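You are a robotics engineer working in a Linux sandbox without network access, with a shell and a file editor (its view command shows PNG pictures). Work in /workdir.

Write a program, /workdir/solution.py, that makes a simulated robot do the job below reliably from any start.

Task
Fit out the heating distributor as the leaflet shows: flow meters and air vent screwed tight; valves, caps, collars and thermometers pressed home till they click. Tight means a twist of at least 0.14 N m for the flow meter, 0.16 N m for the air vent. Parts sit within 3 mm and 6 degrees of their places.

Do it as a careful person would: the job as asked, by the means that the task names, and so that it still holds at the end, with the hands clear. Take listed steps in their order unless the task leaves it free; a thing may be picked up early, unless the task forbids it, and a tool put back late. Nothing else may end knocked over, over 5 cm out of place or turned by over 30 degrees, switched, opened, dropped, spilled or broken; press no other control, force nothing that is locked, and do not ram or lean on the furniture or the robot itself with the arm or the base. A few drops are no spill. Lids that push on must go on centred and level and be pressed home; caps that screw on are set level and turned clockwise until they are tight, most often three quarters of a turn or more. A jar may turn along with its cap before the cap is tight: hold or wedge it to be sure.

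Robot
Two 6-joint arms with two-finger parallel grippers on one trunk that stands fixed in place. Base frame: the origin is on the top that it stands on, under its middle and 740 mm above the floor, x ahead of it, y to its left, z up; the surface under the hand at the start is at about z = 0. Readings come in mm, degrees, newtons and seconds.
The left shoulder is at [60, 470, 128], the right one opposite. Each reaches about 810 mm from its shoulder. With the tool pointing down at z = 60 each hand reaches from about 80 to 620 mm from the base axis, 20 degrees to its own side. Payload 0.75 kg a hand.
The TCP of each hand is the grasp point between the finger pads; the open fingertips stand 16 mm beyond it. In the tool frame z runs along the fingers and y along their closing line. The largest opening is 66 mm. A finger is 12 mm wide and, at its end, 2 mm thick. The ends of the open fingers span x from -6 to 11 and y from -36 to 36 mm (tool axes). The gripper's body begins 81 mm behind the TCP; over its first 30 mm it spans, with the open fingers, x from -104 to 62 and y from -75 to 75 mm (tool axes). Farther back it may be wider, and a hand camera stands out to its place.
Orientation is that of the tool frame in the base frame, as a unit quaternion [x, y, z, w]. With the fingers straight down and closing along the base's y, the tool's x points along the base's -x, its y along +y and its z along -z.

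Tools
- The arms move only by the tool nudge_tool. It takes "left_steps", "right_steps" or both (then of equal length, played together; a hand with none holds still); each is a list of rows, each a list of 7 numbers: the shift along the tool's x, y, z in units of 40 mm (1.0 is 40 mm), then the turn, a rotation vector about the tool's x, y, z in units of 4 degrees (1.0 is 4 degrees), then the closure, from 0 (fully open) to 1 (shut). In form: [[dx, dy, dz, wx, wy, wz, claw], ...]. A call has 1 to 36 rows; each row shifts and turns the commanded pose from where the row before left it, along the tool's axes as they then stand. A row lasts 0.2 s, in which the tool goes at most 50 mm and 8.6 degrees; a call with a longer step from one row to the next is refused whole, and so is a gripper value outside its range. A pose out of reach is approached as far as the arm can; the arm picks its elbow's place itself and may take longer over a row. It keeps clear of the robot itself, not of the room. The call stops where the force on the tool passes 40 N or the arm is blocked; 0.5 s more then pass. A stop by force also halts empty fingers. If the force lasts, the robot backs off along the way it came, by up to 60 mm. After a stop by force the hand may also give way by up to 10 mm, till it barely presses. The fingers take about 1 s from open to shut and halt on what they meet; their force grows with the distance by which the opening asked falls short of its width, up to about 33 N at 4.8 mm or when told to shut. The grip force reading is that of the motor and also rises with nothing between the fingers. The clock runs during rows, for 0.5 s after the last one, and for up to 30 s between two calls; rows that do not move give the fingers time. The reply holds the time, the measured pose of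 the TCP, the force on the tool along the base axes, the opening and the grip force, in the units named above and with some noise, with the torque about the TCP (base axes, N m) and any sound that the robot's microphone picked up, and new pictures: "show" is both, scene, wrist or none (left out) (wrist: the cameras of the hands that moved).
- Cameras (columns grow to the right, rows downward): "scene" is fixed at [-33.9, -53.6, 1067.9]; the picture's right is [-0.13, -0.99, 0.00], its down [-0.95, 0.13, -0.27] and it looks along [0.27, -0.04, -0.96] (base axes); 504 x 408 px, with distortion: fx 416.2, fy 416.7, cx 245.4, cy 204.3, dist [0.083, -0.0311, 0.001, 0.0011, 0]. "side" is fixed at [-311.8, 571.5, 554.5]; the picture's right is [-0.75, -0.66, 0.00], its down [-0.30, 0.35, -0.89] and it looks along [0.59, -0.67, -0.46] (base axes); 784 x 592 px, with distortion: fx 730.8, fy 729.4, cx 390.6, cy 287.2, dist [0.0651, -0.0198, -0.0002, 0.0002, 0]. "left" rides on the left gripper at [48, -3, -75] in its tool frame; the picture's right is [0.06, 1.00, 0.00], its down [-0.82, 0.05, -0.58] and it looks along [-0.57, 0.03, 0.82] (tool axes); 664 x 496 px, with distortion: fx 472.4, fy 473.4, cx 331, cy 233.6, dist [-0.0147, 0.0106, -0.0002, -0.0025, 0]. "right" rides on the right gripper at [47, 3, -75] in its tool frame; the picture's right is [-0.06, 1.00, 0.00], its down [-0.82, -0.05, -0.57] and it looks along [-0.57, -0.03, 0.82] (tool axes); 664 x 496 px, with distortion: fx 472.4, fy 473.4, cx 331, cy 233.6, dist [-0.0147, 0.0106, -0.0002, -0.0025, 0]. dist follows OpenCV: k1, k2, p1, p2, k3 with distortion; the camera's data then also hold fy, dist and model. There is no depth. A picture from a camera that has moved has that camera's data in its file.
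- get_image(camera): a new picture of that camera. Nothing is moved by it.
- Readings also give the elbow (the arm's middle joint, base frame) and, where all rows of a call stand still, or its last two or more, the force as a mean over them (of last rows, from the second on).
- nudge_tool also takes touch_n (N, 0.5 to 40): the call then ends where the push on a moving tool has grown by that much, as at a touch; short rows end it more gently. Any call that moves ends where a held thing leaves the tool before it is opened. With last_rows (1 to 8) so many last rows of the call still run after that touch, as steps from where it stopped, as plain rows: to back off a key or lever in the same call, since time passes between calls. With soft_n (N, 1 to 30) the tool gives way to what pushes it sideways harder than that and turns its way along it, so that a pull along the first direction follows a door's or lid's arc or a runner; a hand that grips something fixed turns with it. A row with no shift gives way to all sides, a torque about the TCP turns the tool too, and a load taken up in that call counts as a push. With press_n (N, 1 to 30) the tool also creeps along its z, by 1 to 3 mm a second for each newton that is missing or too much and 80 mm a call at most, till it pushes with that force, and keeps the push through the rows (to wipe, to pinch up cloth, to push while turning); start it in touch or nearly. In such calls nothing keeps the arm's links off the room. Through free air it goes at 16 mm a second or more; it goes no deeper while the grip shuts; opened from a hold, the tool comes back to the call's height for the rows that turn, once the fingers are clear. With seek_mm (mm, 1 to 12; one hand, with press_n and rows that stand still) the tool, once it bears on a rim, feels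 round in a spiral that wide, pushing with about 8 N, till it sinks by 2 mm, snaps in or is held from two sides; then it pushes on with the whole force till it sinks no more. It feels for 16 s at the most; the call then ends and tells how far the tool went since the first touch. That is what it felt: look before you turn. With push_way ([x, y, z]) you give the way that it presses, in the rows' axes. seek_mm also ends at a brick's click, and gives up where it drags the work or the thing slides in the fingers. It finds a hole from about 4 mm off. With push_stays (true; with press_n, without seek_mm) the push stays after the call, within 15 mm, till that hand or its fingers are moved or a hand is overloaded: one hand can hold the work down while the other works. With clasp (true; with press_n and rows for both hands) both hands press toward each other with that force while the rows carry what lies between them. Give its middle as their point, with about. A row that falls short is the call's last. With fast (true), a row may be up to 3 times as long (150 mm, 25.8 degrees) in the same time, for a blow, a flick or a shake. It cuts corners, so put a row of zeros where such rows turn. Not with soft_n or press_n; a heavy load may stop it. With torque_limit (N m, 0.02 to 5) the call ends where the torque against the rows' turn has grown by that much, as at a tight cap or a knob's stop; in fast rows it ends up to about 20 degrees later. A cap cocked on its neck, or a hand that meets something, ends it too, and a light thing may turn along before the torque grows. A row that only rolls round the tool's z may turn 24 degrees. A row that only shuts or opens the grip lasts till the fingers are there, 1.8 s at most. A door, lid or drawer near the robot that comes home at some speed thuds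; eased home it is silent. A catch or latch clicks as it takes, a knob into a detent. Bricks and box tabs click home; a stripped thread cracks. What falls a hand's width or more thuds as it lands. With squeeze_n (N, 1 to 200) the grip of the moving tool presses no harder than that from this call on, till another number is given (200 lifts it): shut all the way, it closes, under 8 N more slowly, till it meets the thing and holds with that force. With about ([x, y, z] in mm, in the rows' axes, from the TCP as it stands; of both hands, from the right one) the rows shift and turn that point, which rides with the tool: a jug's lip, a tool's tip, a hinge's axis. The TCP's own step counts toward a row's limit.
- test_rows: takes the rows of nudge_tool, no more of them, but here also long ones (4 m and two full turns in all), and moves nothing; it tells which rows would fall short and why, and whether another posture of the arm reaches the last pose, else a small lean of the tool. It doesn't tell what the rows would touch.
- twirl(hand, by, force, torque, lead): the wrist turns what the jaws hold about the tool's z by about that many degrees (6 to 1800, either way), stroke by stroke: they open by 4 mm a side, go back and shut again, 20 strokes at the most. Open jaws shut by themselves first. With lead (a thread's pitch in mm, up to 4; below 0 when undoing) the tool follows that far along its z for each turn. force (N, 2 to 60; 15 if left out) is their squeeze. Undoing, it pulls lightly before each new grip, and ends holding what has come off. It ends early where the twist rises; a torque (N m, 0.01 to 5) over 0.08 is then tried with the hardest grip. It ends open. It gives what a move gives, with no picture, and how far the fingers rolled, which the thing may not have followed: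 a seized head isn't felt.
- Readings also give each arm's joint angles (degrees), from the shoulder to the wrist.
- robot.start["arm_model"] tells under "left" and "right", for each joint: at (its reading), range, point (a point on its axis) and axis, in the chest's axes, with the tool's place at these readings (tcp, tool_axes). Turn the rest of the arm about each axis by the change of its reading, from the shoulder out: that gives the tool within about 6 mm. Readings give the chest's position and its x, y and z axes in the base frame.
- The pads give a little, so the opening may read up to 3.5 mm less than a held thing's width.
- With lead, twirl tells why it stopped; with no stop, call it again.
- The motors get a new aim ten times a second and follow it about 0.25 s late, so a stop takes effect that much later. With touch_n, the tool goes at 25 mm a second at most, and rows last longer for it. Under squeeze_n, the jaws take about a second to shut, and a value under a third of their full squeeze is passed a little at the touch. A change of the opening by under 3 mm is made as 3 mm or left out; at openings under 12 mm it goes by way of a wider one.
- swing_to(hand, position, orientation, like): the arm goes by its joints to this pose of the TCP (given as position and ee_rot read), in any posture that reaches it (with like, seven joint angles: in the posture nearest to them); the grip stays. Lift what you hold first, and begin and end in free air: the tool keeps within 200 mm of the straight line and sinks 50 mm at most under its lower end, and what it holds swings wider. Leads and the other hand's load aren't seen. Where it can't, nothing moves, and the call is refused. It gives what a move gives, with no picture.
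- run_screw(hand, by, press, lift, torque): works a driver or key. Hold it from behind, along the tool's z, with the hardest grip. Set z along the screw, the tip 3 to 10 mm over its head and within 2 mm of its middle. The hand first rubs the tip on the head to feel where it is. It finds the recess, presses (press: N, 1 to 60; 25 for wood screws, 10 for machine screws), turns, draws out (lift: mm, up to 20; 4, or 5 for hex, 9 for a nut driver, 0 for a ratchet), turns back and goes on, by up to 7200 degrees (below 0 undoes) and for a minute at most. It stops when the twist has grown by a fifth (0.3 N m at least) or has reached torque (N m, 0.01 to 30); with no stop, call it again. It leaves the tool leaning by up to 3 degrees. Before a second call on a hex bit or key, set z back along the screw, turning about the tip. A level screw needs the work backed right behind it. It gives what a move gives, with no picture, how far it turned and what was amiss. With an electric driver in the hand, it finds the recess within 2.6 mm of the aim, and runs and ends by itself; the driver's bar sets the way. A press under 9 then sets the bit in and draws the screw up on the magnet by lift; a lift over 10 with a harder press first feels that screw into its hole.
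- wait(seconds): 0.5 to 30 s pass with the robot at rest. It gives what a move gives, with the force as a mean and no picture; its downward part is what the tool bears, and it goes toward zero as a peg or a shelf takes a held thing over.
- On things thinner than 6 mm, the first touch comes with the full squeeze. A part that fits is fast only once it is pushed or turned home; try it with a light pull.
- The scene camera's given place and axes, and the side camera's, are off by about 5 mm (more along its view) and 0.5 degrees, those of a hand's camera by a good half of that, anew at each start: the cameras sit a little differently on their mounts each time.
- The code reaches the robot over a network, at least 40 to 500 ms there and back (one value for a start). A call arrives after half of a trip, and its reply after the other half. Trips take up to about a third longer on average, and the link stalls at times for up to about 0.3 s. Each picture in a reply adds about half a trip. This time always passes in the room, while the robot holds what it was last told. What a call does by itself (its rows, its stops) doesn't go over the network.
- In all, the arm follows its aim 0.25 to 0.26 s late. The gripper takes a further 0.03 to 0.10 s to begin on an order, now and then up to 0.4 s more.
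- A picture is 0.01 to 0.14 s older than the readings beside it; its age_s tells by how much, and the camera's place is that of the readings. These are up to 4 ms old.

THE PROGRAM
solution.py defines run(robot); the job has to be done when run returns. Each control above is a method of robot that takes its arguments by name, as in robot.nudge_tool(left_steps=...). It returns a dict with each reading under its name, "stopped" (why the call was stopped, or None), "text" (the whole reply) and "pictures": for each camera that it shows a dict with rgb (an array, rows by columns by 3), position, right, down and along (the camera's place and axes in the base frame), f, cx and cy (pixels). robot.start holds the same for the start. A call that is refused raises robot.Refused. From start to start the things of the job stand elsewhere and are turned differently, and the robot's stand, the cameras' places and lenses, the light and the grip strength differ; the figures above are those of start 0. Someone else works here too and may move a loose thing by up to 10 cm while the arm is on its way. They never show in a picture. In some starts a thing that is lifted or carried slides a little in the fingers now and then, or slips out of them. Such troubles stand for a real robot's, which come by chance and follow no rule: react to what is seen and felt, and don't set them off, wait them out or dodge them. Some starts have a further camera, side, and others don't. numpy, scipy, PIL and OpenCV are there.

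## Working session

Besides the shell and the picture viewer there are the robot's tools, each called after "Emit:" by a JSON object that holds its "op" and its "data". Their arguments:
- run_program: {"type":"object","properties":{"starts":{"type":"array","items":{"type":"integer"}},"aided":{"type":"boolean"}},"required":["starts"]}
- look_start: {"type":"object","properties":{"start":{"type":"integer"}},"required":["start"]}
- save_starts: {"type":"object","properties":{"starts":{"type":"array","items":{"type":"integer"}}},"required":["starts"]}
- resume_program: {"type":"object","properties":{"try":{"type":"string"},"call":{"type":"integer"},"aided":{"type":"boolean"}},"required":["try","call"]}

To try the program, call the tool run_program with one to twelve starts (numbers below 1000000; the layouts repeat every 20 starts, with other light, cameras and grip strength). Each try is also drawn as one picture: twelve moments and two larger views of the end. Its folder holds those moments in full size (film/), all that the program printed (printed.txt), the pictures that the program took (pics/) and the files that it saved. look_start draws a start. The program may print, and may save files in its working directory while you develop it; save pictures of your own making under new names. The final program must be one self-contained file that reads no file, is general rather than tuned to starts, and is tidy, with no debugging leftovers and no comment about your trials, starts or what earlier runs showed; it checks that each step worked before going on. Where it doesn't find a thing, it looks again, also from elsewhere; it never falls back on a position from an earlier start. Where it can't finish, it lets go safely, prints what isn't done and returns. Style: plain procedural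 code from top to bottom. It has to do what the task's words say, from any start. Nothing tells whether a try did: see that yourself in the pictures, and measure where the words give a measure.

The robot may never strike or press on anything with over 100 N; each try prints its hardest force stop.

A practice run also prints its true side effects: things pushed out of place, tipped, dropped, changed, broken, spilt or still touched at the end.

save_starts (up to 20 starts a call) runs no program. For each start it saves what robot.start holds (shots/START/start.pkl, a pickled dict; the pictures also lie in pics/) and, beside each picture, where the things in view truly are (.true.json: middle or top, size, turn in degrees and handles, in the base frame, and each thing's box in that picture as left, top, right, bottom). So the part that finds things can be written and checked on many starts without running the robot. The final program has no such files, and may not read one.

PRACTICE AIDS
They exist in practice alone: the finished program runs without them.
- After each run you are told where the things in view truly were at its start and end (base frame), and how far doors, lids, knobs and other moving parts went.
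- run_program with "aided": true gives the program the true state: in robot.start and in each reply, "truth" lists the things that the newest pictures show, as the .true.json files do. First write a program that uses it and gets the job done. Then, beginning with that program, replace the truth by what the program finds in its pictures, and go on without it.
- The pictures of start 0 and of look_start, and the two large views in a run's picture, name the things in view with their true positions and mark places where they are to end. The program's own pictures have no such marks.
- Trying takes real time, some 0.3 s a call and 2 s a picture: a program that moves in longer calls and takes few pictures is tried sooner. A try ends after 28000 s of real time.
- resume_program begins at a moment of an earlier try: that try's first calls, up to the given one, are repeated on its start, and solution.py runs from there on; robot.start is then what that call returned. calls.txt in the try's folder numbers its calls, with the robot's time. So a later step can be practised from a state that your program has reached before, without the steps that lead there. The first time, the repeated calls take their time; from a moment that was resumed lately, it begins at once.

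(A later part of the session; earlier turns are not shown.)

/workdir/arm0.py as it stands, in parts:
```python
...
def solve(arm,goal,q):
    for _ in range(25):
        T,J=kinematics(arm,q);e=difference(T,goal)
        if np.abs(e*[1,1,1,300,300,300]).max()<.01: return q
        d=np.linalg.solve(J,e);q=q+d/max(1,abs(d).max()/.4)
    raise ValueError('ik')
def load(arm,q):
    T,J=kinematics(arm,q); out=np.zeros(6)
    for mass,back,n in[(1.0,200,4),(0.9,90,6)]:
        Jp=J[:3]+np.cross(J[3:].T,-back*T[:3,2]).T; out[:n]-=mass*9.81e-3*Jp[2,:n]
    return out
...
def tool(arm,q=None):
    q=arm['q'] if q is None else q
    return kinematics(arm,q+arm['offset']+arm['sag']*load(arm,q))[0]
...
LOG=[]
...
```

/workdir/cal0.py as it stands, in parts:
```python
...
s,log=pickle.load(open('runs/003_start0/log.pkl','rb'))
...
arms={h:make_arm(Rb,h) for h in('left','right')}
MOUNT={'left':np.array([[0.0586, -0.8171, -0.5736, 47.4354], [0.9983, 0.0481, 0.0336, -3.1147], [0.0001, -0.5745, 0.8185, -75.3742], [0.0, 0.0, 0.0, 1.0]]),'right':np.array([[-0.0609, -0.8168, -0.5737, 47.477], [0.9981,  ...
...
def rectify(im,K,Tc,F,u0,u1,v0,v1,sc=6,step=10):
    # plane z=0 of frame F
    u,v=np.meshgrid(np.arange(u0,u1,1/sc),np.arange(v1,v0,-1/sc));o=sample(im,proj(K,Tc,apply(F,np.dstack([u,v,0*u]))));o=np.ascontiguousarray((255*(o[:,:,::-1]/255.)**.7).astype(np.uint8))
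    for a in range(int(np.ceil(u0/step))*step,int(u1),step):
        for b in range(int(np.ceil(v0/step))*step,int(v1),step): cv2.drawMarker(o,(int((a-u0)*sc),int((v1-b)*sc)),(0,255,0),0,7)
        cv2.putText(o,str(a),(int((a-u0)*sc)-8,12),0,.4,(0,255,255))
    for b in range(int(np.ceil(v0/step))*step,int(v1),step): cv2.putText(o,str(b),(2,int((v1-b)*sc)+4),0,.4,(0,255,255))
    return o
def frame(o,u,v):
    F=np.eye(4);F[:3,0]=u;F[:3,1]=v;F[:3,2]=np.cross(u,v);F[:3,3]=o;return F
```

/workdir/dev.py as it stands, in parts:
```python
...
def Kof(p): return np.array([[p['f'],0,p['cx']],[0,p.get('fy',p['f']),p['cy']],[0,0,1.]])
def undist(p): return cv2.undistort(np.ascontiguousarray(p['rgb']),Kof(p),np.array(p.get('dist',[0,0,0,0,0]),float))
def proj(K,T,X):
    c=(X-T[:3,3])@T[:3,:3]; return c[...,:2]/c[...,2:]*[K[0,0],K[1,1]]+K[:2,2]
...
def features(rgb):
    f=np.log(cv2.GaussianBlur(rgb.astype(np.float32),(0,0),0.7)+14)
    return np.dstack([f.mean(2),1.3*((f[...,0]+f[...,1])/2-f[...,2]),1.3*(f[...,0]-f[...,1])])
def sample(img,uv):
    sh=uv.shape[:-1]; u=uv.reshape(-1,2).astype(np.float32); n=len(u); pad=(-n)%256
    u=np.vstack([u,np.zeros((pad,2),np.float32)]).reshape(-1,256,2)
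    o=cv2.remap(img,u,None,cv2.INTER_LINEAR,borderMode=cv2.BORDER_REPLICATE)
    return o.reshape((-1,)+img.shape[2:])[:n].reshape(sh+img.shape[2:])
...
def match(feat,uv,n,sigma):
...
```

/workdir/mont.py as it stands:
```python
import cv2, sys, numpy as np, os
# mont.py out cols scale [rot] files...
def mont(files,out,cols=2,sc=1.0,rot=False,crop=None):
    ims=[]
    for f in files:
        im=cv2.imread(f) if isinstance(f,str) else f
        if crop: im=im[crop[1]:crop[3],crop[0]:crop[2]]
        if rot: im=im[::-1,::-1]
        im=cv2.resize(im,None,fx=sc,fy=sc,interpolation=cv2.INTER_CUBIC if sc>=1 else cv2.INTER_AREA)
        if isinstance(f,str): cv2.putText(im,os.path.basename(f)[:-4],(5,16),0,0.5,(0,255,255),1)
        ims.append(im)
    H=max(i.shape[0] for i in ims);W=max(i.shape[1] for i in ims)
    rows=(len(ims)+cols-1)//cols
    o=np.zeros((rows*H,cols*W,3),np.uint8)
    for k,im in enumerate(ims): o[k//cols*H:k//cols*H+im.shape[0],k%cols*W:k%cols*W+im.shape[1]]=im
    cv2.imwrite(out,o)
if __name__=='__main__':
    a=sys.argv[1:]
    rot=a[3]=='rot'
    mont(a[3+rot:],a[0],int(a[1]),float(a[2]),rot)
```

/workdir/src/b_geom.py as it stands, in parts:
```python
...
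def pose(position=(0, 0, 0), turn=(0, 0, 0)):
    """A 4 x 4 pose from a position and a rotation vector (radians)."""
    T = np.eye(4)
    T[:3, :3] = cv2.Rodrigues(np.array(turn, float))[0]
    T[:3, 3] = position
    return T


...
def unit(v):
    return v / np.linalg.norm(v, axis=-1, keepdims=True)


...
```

View /workdir/v/a.png

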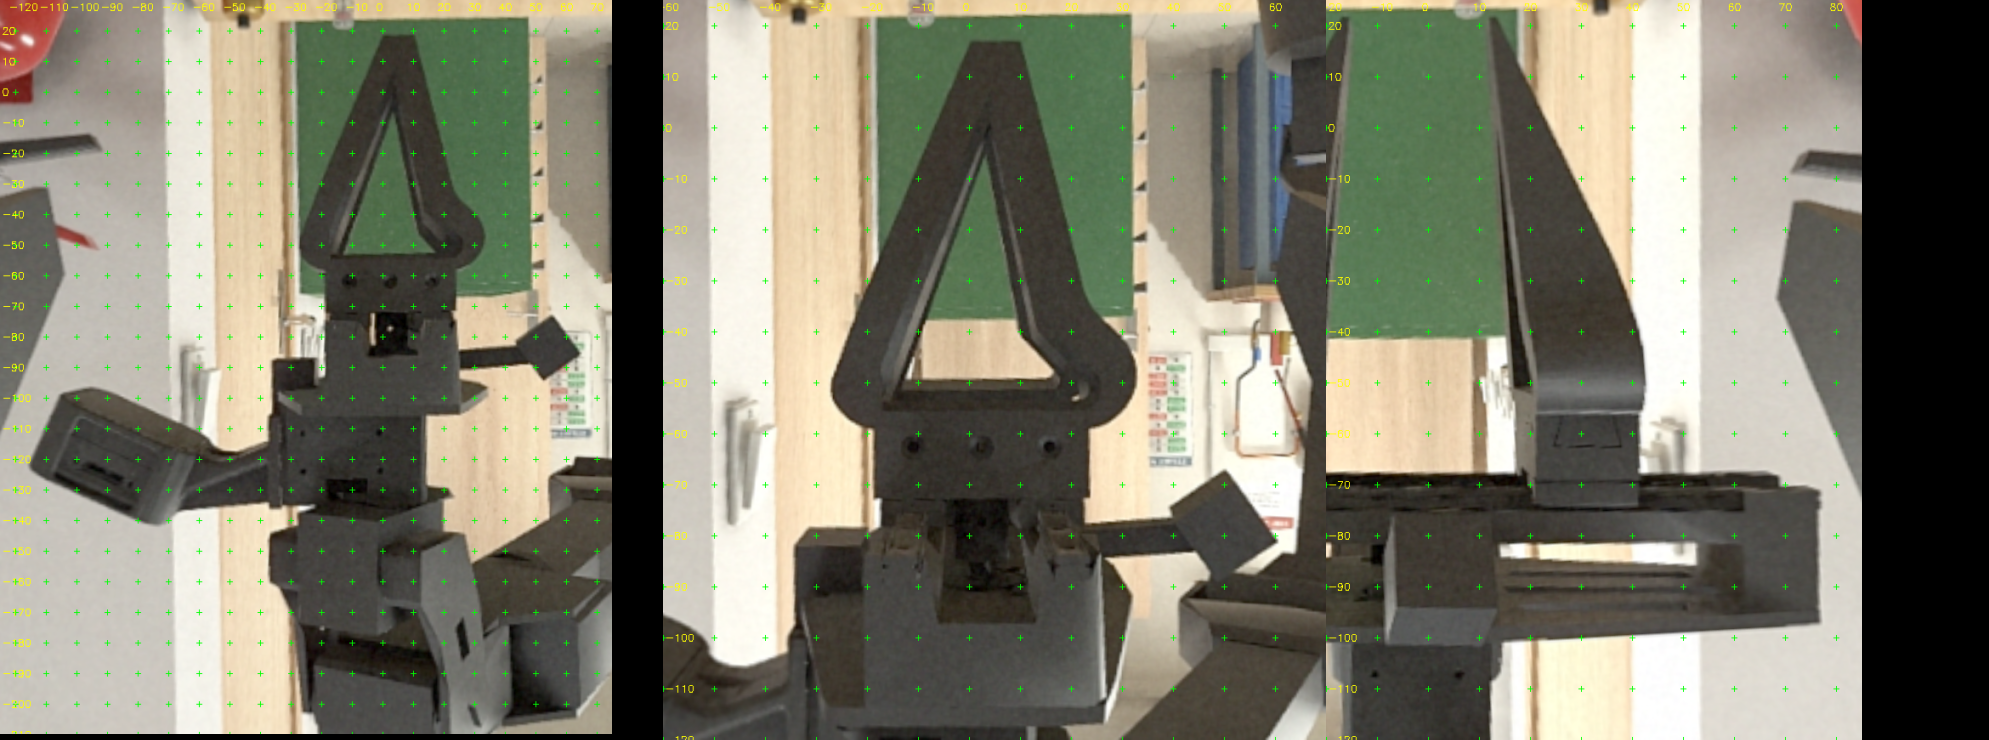

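```bash
cd /workdir; cat > fing.py <<'E'
from cal0 import *
from mont import mont
V=[]
for i in range(20):
    s=pickle.load(open(f'shots/{i}/start.pkl','rb'))
    for h in('left','right'):
        p=s['pictures'][h];im=undist(p);V.append(dict(i=i,h=h,im=im,f=features(im),K=Kof(p),gap=s[h+'_finger_gap'],d=np.zeros(6)))
# tip corner (+x, outer), tip corner (+x inner), tip corner (-x), ridge base, inner -x base
P=np.array([[9,1.5,17],[9,0,17],[-1,0,17],[19,20,-20],[-20,3,-30.]])
def lines(P,gap):
    X=[];T=[]
    for sg in(1,-1):
        Q=(P+[0,gap/2,0])*[1,sg,1]
        for a,b,n in[(0,3,30),(1,2,12),(2,4,30)]:
            X.append(Q[a]+np.linspace(0,1,n+2)[1:-1,None]*(Q[b]-Q[a]));T.append(np.tile(unit(Q[b]-Q[a]),(n,1)))
    return np.vstack(X),np.vstack(T)
def cam(v,d): return pose(d[:3])@MOUNT[v['h']]@pose(turn=d[3:])
for v in V:
    X,T=lines(P,v['gap']);best=[]
    L=cv2.GaussianBlur(v['f'][...,0],(0,0),2.5);uv=proj(v['K'],cam(v,v['d']),X);t=unit(proj(v['K'],cam(v,v['d']),X+.1*T)-uv);n=t[:,::-1]*[1,-1];n[len(n)//2:]*=-1
    ds=np.mgrid[-6:6.1:.75,-6:6.1:.75,-6:6.1:1.5].reshape(3,-1).T
    u=proj(v['K'],cam(v,v['d']),X[None]-ds[:,None]);g=np.tanh(3*(sample(L,u-3*n)-sample(L,u+3*n))).mean(1)
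    v['d'][:3]=ds[np.abs(g).argmax()]
for sig in[5,4,3,3,2,2,1.5,1.5,1.5]:
    N=15+6*len(V);H=np.zeros((N,N));b=np.zeros(N);sc=[]
    for i,v in enumerate(V):
        X,T=lines(P,v['gap']);C=cam(v,v['d']);uv=proj(v['K'],C,X);t=unit(proj(v['K'],C,X+.1*T)-uv);n=t[:,::-1]*[1,-1]
        r,w=match(v['f'],uv,n,sig);w=w/(1+(r/(.6*sig))**2)*((uv>5)&(uv<[659,491])).all(1);sc.append(w.mean());J=np.zeros((len(X),N))
        for j in range(15):
            Q=P.copy();Q.flat[j]+=.01;J[:,j]=((proj(v['K'],C,lines(Q,v['gap'])[0])-uv)*n).sum(1)/.01
        for j in range(6):
            d=v['d'].copy();d[j]+=1e-4;J[:,15+6*i+j]=((proj(v['K'],cam(v,d),X)-uv)*n).sum(1)/1e-4
        H+=J.T@(J*w[:,None]);b+=J.T@(w*r);pr=1/np.r_[2,2,2,.005,.005,.005]**2*4;k=np.arange(6)+15+6*i;H[k,k]+=pr;b[k]-=pr*v['d']
    H[np.arange(15),np.arange(15)]+=1;H[[11,14],[11,14]]+=1e5
    d=np.linalg.solve(H,b);P+=d[:15].reshape(5,3)
    for i,v in enumerate(V):v['d']+=d[15+6*i:][:6]
print(P,np.round(sc,2));D=np.array([v['d'] for v in V]);print(D[:6,:3],np.degrees(D[:6,3:]),D.std(0)*[1,1,1,57,57,57],D[::2].mean(0),D[1::2].mean(0))
v=V[1];im=cv2.resize(v['im'][:,:,::-1],None,fx=2,fy=2)
for u in proj(v['K'],cam(v,v['d']),lines(P,v['gap'])[0]):cv2.circle(im,tuple(((u*2+.5)*16).astype(int)),20,(0,255,0),-1,cv2.LINE_AA,4)
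cv2.imwrite('v/a.png',im[150:600])
E
python3 fing.py
```

```text
[[ 13.45  -8.78  11.86]
 [ 11.13  -5.26   1.79]
 [  6.25  -5.26   1.83]
 [ 21.81  16.66 -20.00]
 [ -4.87  -2.30 -30.00]] [  0.51   0.58   0.51   0.52   0.46   0.51   0.53   0.53   0.52   0.50   0.50   0.49   0.51   0.47   0.50   0.53   0.54   0.50   0.51   0.50   0.53   0.51   0.56   0.52   0.51   0.52   0.51   0.51
   0.51   0.51   0.52   0.42   0.39   0.51   0.52   0.49   0.52   0.52   0.52   0.50]
[[  1.01   1.03  -3.65]
 [ -0.21  -0.51  -3.49]
 [  1.37   0.80  -4.40]
 [  0.55   1.87  -1.99]
 [  1.53   0.83  -3.86]
 [  0.25  -4.73   0.25]] [[  0.06   0.02  -0.04]
 [ -0.07  -0.05  -0.04]
 [ -0.01  -0.02  -0.19]
 [ -0.00   0.08   0.09]
 [  0.02  -0.08  -0.14]
 [  0.05  -0.14  -0.08]] [  2.08   1.51   2.91   0.06   0.07   0.11] [  0.21   0.55   0.12   0.00   0.00  -0.00] [ -0.34  -0.77   0.10  -0.00  -0.00  -0.00]
```

View /workdir/v/a.png

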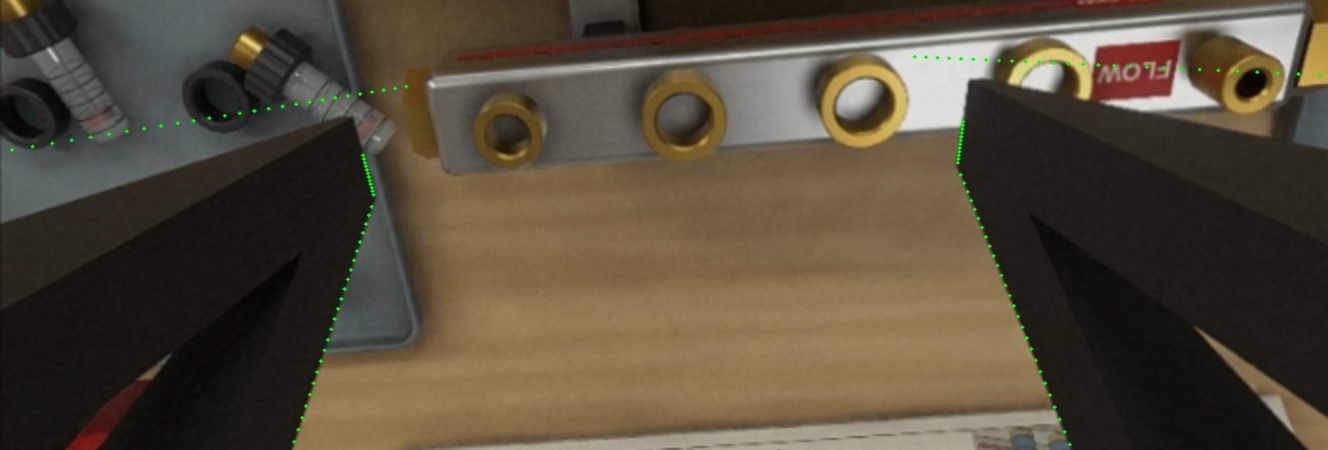

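```bash
cd /workdir; python3 - <<'E'
import re
s=open('fing.py').read()
s=s.replace("# tip corner","""s,shots,LOG=pickle.load(open('runs/005_start0/log.pkl','rb'))
for v in V: v['g']=V.index(v) if False else 2*v['i']+(v['h']=='right')
for sh in shots[:5]:
    p=sh['pic'];im=undist(p);V.append(dict(i=0,g=1,h='right',im=im,f=features(im),K=Kof(p),gap=sh['gap']['right'],d=V[1]['d']))
# tip corner""")
s=s.replace("P=np.array([[9,1.5,17],[9,0,17],[-1,0,17],[19,20,-20],[-20,3,-30.]])","""P=np.array([[9,1.5,17],[9,0,17],[-1,0,17],[19,20,-20],[-20,3,-30.]])
O=[(0,66,-1,(174,133)),(1,66,-1,(178,133)),(2,66,-1,(186,174)),(0,66,1,(488,115)),(1,66,1,(484,115)),(2,66,1,(478,158)),(0,33,-1,(246,129)),(1,33,-1,(251,129)),(2,33,-1,(259,170)),(0,33,1,(413,119)),(1,33,1,(408,119)),(2,33,1,(404,161))]
LN=[(0,3,66,-1,(0,186)),(0,3,66,1,(664,157)),(2,4,66,-1,(76,496)),(2,4,66,1,(617,496)),(0,3,33,-1,(20,226)),(0,3,33,1,(664,196)),(2,4,33,-1,(191,496)),(2,4,33,1,(501,496))]
C0=pose([2.5,2.9,-2.5])@MOUNT['right']
def rs(x):
    Q=x.reshape(5,3);pr=lambda k,g,sg:proj(V[0]['K'],C0,(Q[k]+[0,g/2,0])*[1,sg,1]);r=[]
    for k,g,sg,uv in O:r+=list(pr(k,g,sg)-uv)
    for a,b,g,sg,uv in LN[:5]+LN[6:]:t=unit(pr(b,g,sg)-pr(a,g,sg));r.append(t[0]*(uv-pr(a,g,sg))[1]-t[1]*(uv-pr(a,g,sg))[0])
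    return np.r_[r,(x-P.ravel())*.05,10*(Q[3,2]+20),10*(Q[4,2]+30)]
o=least_squares(rs,P.ravel());P=o.x.reshape(5,3);print(P,o.fun)""")
s=s.replace("N=15+6*len(V)","N=15+6*40").replace("for i,v in enumerate(V):\n        X,T","for v in V:\n        i=v['g'];X,T").replace("pr=1/np.r_[2,2,2,.005,.005,.005]**2*4","pr=1/np.r_[2,2,2,.005,.005,.005]**2*(4 if any(v is w for w in V[:40]) else 0)").replace("for i,v in enumerate(V):v['d']+=","for i,v in enumerate(V[:40]):v['d']+=").replace("for v in V:\n    X,T=lines(P,v['gap']);best","for v in V[:40]:\n    X,T=lines(P,v['gap']);best").replace("for v in V]);print(D","for v in V[:40]]);print(D").replace("v=V[1];im","v=V[42];im")
open('fing.py','w').write(s)
E
python3 fing.py
```

```text
[[  0.39   8.26  44.91]
 [  0.98   6.63  43.41]
 [ -8.50   4.84  37.39]
 [ 21.76   5.07 -20.00]
 [-32.23  11.83 -30.00]] [ -2.93   0.16  -3.11  -0.02  -1.94   0.02 -15.77   0.60 -16.30   0.90 -15.40   0.63 -15.77   0.71 -16.19   0.49 -15.18   0.72  -2.06   0.17  -2.30   0.52  -3.10   1.04  -3.54  -6.29  -2.41 -20.65
  -2.85 -26.73  -5.11  -0.43   0.34   1.40  -0.40   0.33   1.32  -0.37   0.24   1.02   0.14  -0.75   0.00  -0.61   0.44   0.00   0.00   0.00]
[[  2.75  -6.00  44.00]
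 [  7.00   5.30  33.41]
 [ -6.07   3.37  28.15]
 [ 16.76  17.86 -20.00]
 [-24.72   7.92 -30.00]] [  0.67   0.60   0.68   0.39   0.65   0.62   0.36   0.69   0.63   0.40   0.64   0.67   0.56   0.32   0.59   0.64   0.66   0.33   0.63   0.66   0.69   0.64   0.38   0.34   0.34   0.66   0.67   0.30
   0.59   0.65   0.37   0.39   0.65   0.64   0.31   0.63   0.64   0.59   0.64   0.62   0.58   0.25   0.22   0.22   0.25]
[[  1.56   0.31  -2.61]
 [  0.29   0.06  -2.30]
 [  2.16  -0.12  -3.47]
 [  0.46   3.19  -4.54]
 [  2.41  -0.18  -2.91]
 [  0.70  -4.94   2.49]] [[  0.21   0.06  -0.13]
 [ -0.02   0.04   0.12]
 [  0.02   0.08  -0.36]
 [ -0.04   0.17   0.03]
 [  0.03   0.05  -0.38]
 [  0.15  -0.29  -0.02]] [  3.00   1.74   3.82   0.14   0.11   0.16] [  0.36  -0.34   0.14   0.00   0.00  -0.00] [ -0.41  -0.07  -0.09  -0.00  -0.00   0.00]
```

View /workdir/v/a.png

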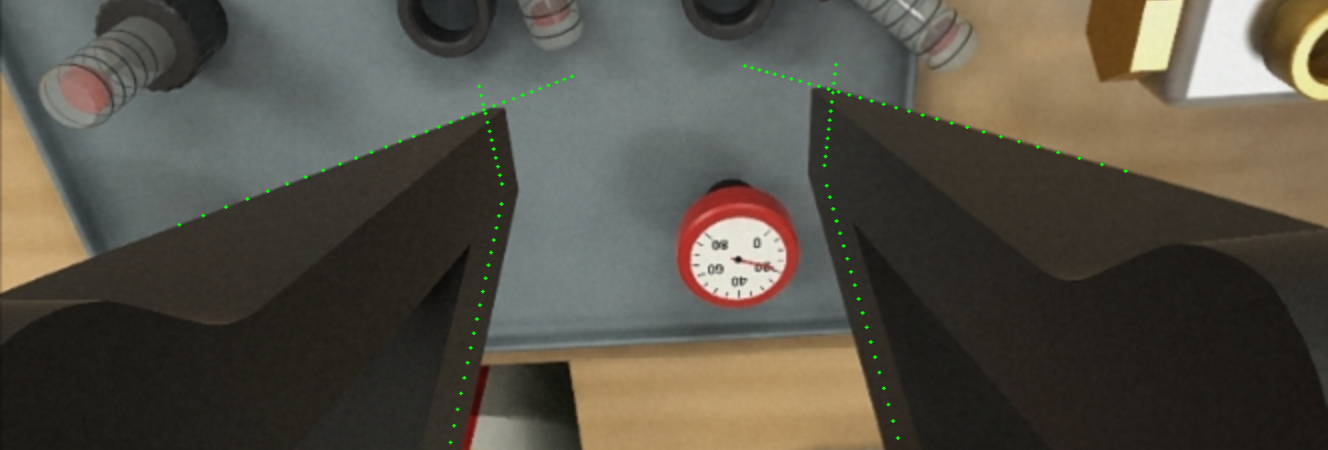

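```bash
cd /workdir; sed -i 's/C0=pose(\[2.5,2.9,-2.5\])/C0=pose([0,-0.3,0])/' fing.py; python3 fing.py
```

```text
[[  6.91   2.13  24.96]
 [  7.36   0.86  23.90]
 [ -0.55  -0.39  19.35]
 [ 18.91   9.55 -20.00]
 [-17.87   4.50 -30.00]] [  0.12   0.19  -0.06  -0.12   0.76  -0.24   0.33  -0.13   0.05   0.03   1.30  -0.41   0.61  -0.03   0.26  -0.39   0.59  -0.27   0.24   0.25   0.20   0.45   0.11   0.75   2.88   3.60   2.87   2.81
   0.55  -1.88  -2.00  -0.10   0.03   0.40  -0.08   0.04   0.34   0.02  -0.02   0.12  -0.00  -0.52  -0.00   0.11   0.07  -0.00  -0.00  -0.00]
[[  6.55  -0.95  25.11]
 [ 10.20  -0.00  17.08]
 [ -1.34  -0.08  16.98]
 [ 15.87  17.89 -20.00]
 [-18.41   4.64 -30.00]] [  0.77   0.74   0.78   0.39   0.73   0.69   0.72   0.77   0.71   0.50   0.73   0.75   0.68   0.32   0.71   0.73   0.75   0.69   0.72   0.75   0.78   0.72   0.75   0.69   0.70   0.75   0.74   0.28
   0.72   0.72   0.37   0.38   0.73   0.75   0.73   0.71   0.74   0.74   0.77   0.73   0.71   0.77   0.74   0.74   0.75]
[[  1.14   0.54  -3.74]
 [ -0.12   0.17  -3.53]
 [  1.69   0.14  -4.50]
 [  0.19   2.88  -5.27]
 [  1.92   0.08  -3.97]
 [  0.34  -4.75   0.97]] [[  0.16   0.07  -0.04]
 [ -0.08  -0.15   0.00]
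 [ -0.03   0.10  -0.26]
 [ -0.09   0.06   0.04]
 [ -0.00   0.07  -0.29]
 [  0.13  -0.29   0.05]] [  2.51   1.61   3.34   0.11   0.12   0.14] [  0.29  -0.11   0.44   0.00   0.00  -0.00] [ -0.28  -0.28  -0.44  -0.00  -0.00  -0.00]
```

View /workdir/v/a.png

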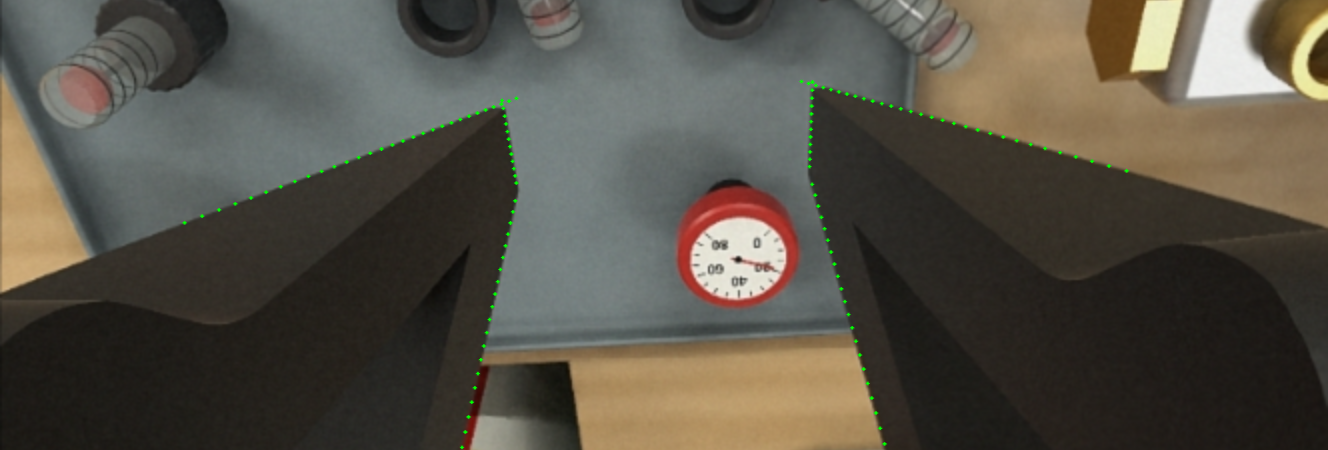

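```bash
cd /workdir
python3 - <<'E'
from cal0 import *
from mont import mont
s,shots,LOG=pickle.load(open('runs/005_start0/log.pkl','rb'))
def C(k): sh=shots[k];a=arms[sh['side']];return tool(a,sh['q'][sh['side']])@a['mount']
def V(k,c,top=75):
    sh=shots[k];Tc=C(k);d=np.array([*c,0.])-Tc[:3,3];d[2]=0;d=unit(d)
    return rectify(undist(sh['pic']),Kof(sh['pic']),Tc,frame((*c,0),np.cross(d,[0,0,1]),(0,0,1)),-25,25,-8,top,sc=7,step=5)
def Hh(k,c,yaw):
    sh=shots[k];a=np.array([np.cos(np.radians(yaw)),np.sin(np.radians(yaw)),0])
    return rectify(undist(sh['pic']),Kof(sh['pic']),C(k),frame(c,np.cross(a,[0,0,1]),a),-25,25,-41,42,sc=7,step=5)
mont([V(6,(330,-443)),V(7,(400,-443)),V(8,(400,-287)),V(11,(247,-262)),Hh(10,(311,-340,16),11),V(14,(338,341)),V(15,(407,263)),V(18,(240,176)),Hh(16,(324,228,16),-112),Hh(17,(240,289,16),-161)],'v/a.png',5,1.1)
mont([rectify(undist(shots[k]['pic']),Kof(shots[k]['pic']),C(k),frame((0,0,4),(0,-1,0),(1,0,0)),*b,sc=3,step=20) for k,b in[(12,(220,500,200,470)),(19,(-400,-120,200,470))]],'v/b.png',2,1)
def tri(a):
    A=np.zeros((3,3));b=np.zeros(3)
    for k,uv in a:
        T=C(k);d=unit(T[:3,:3]@np.linalg.inv(Kof(shots[k]['pic']))@[*uv,1]);Q=np.eye(3)-np.outer(d,d);A+=Q;b+=Q@T[:3,3]
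    return np.linalg.solve(A,b)
print('black handle',tri([(13,((1684-1494)/.75,(566-372)/.75)),(20,(1787-1328,120))]),'red',tri([(13,((1695-1494)/.75,(680-372)/.75)),(20,(1786-1328,166))]))
print('wall edge',tri([(6,(149/.75,300/.75)),(7,((700-498)/.75,250/.75))]))
E
```

```text
black handle [494.66 -439.76 151.86] red [496.91 -434.97 221.36]
wall edge [444.55 -513.56  90.00]
```

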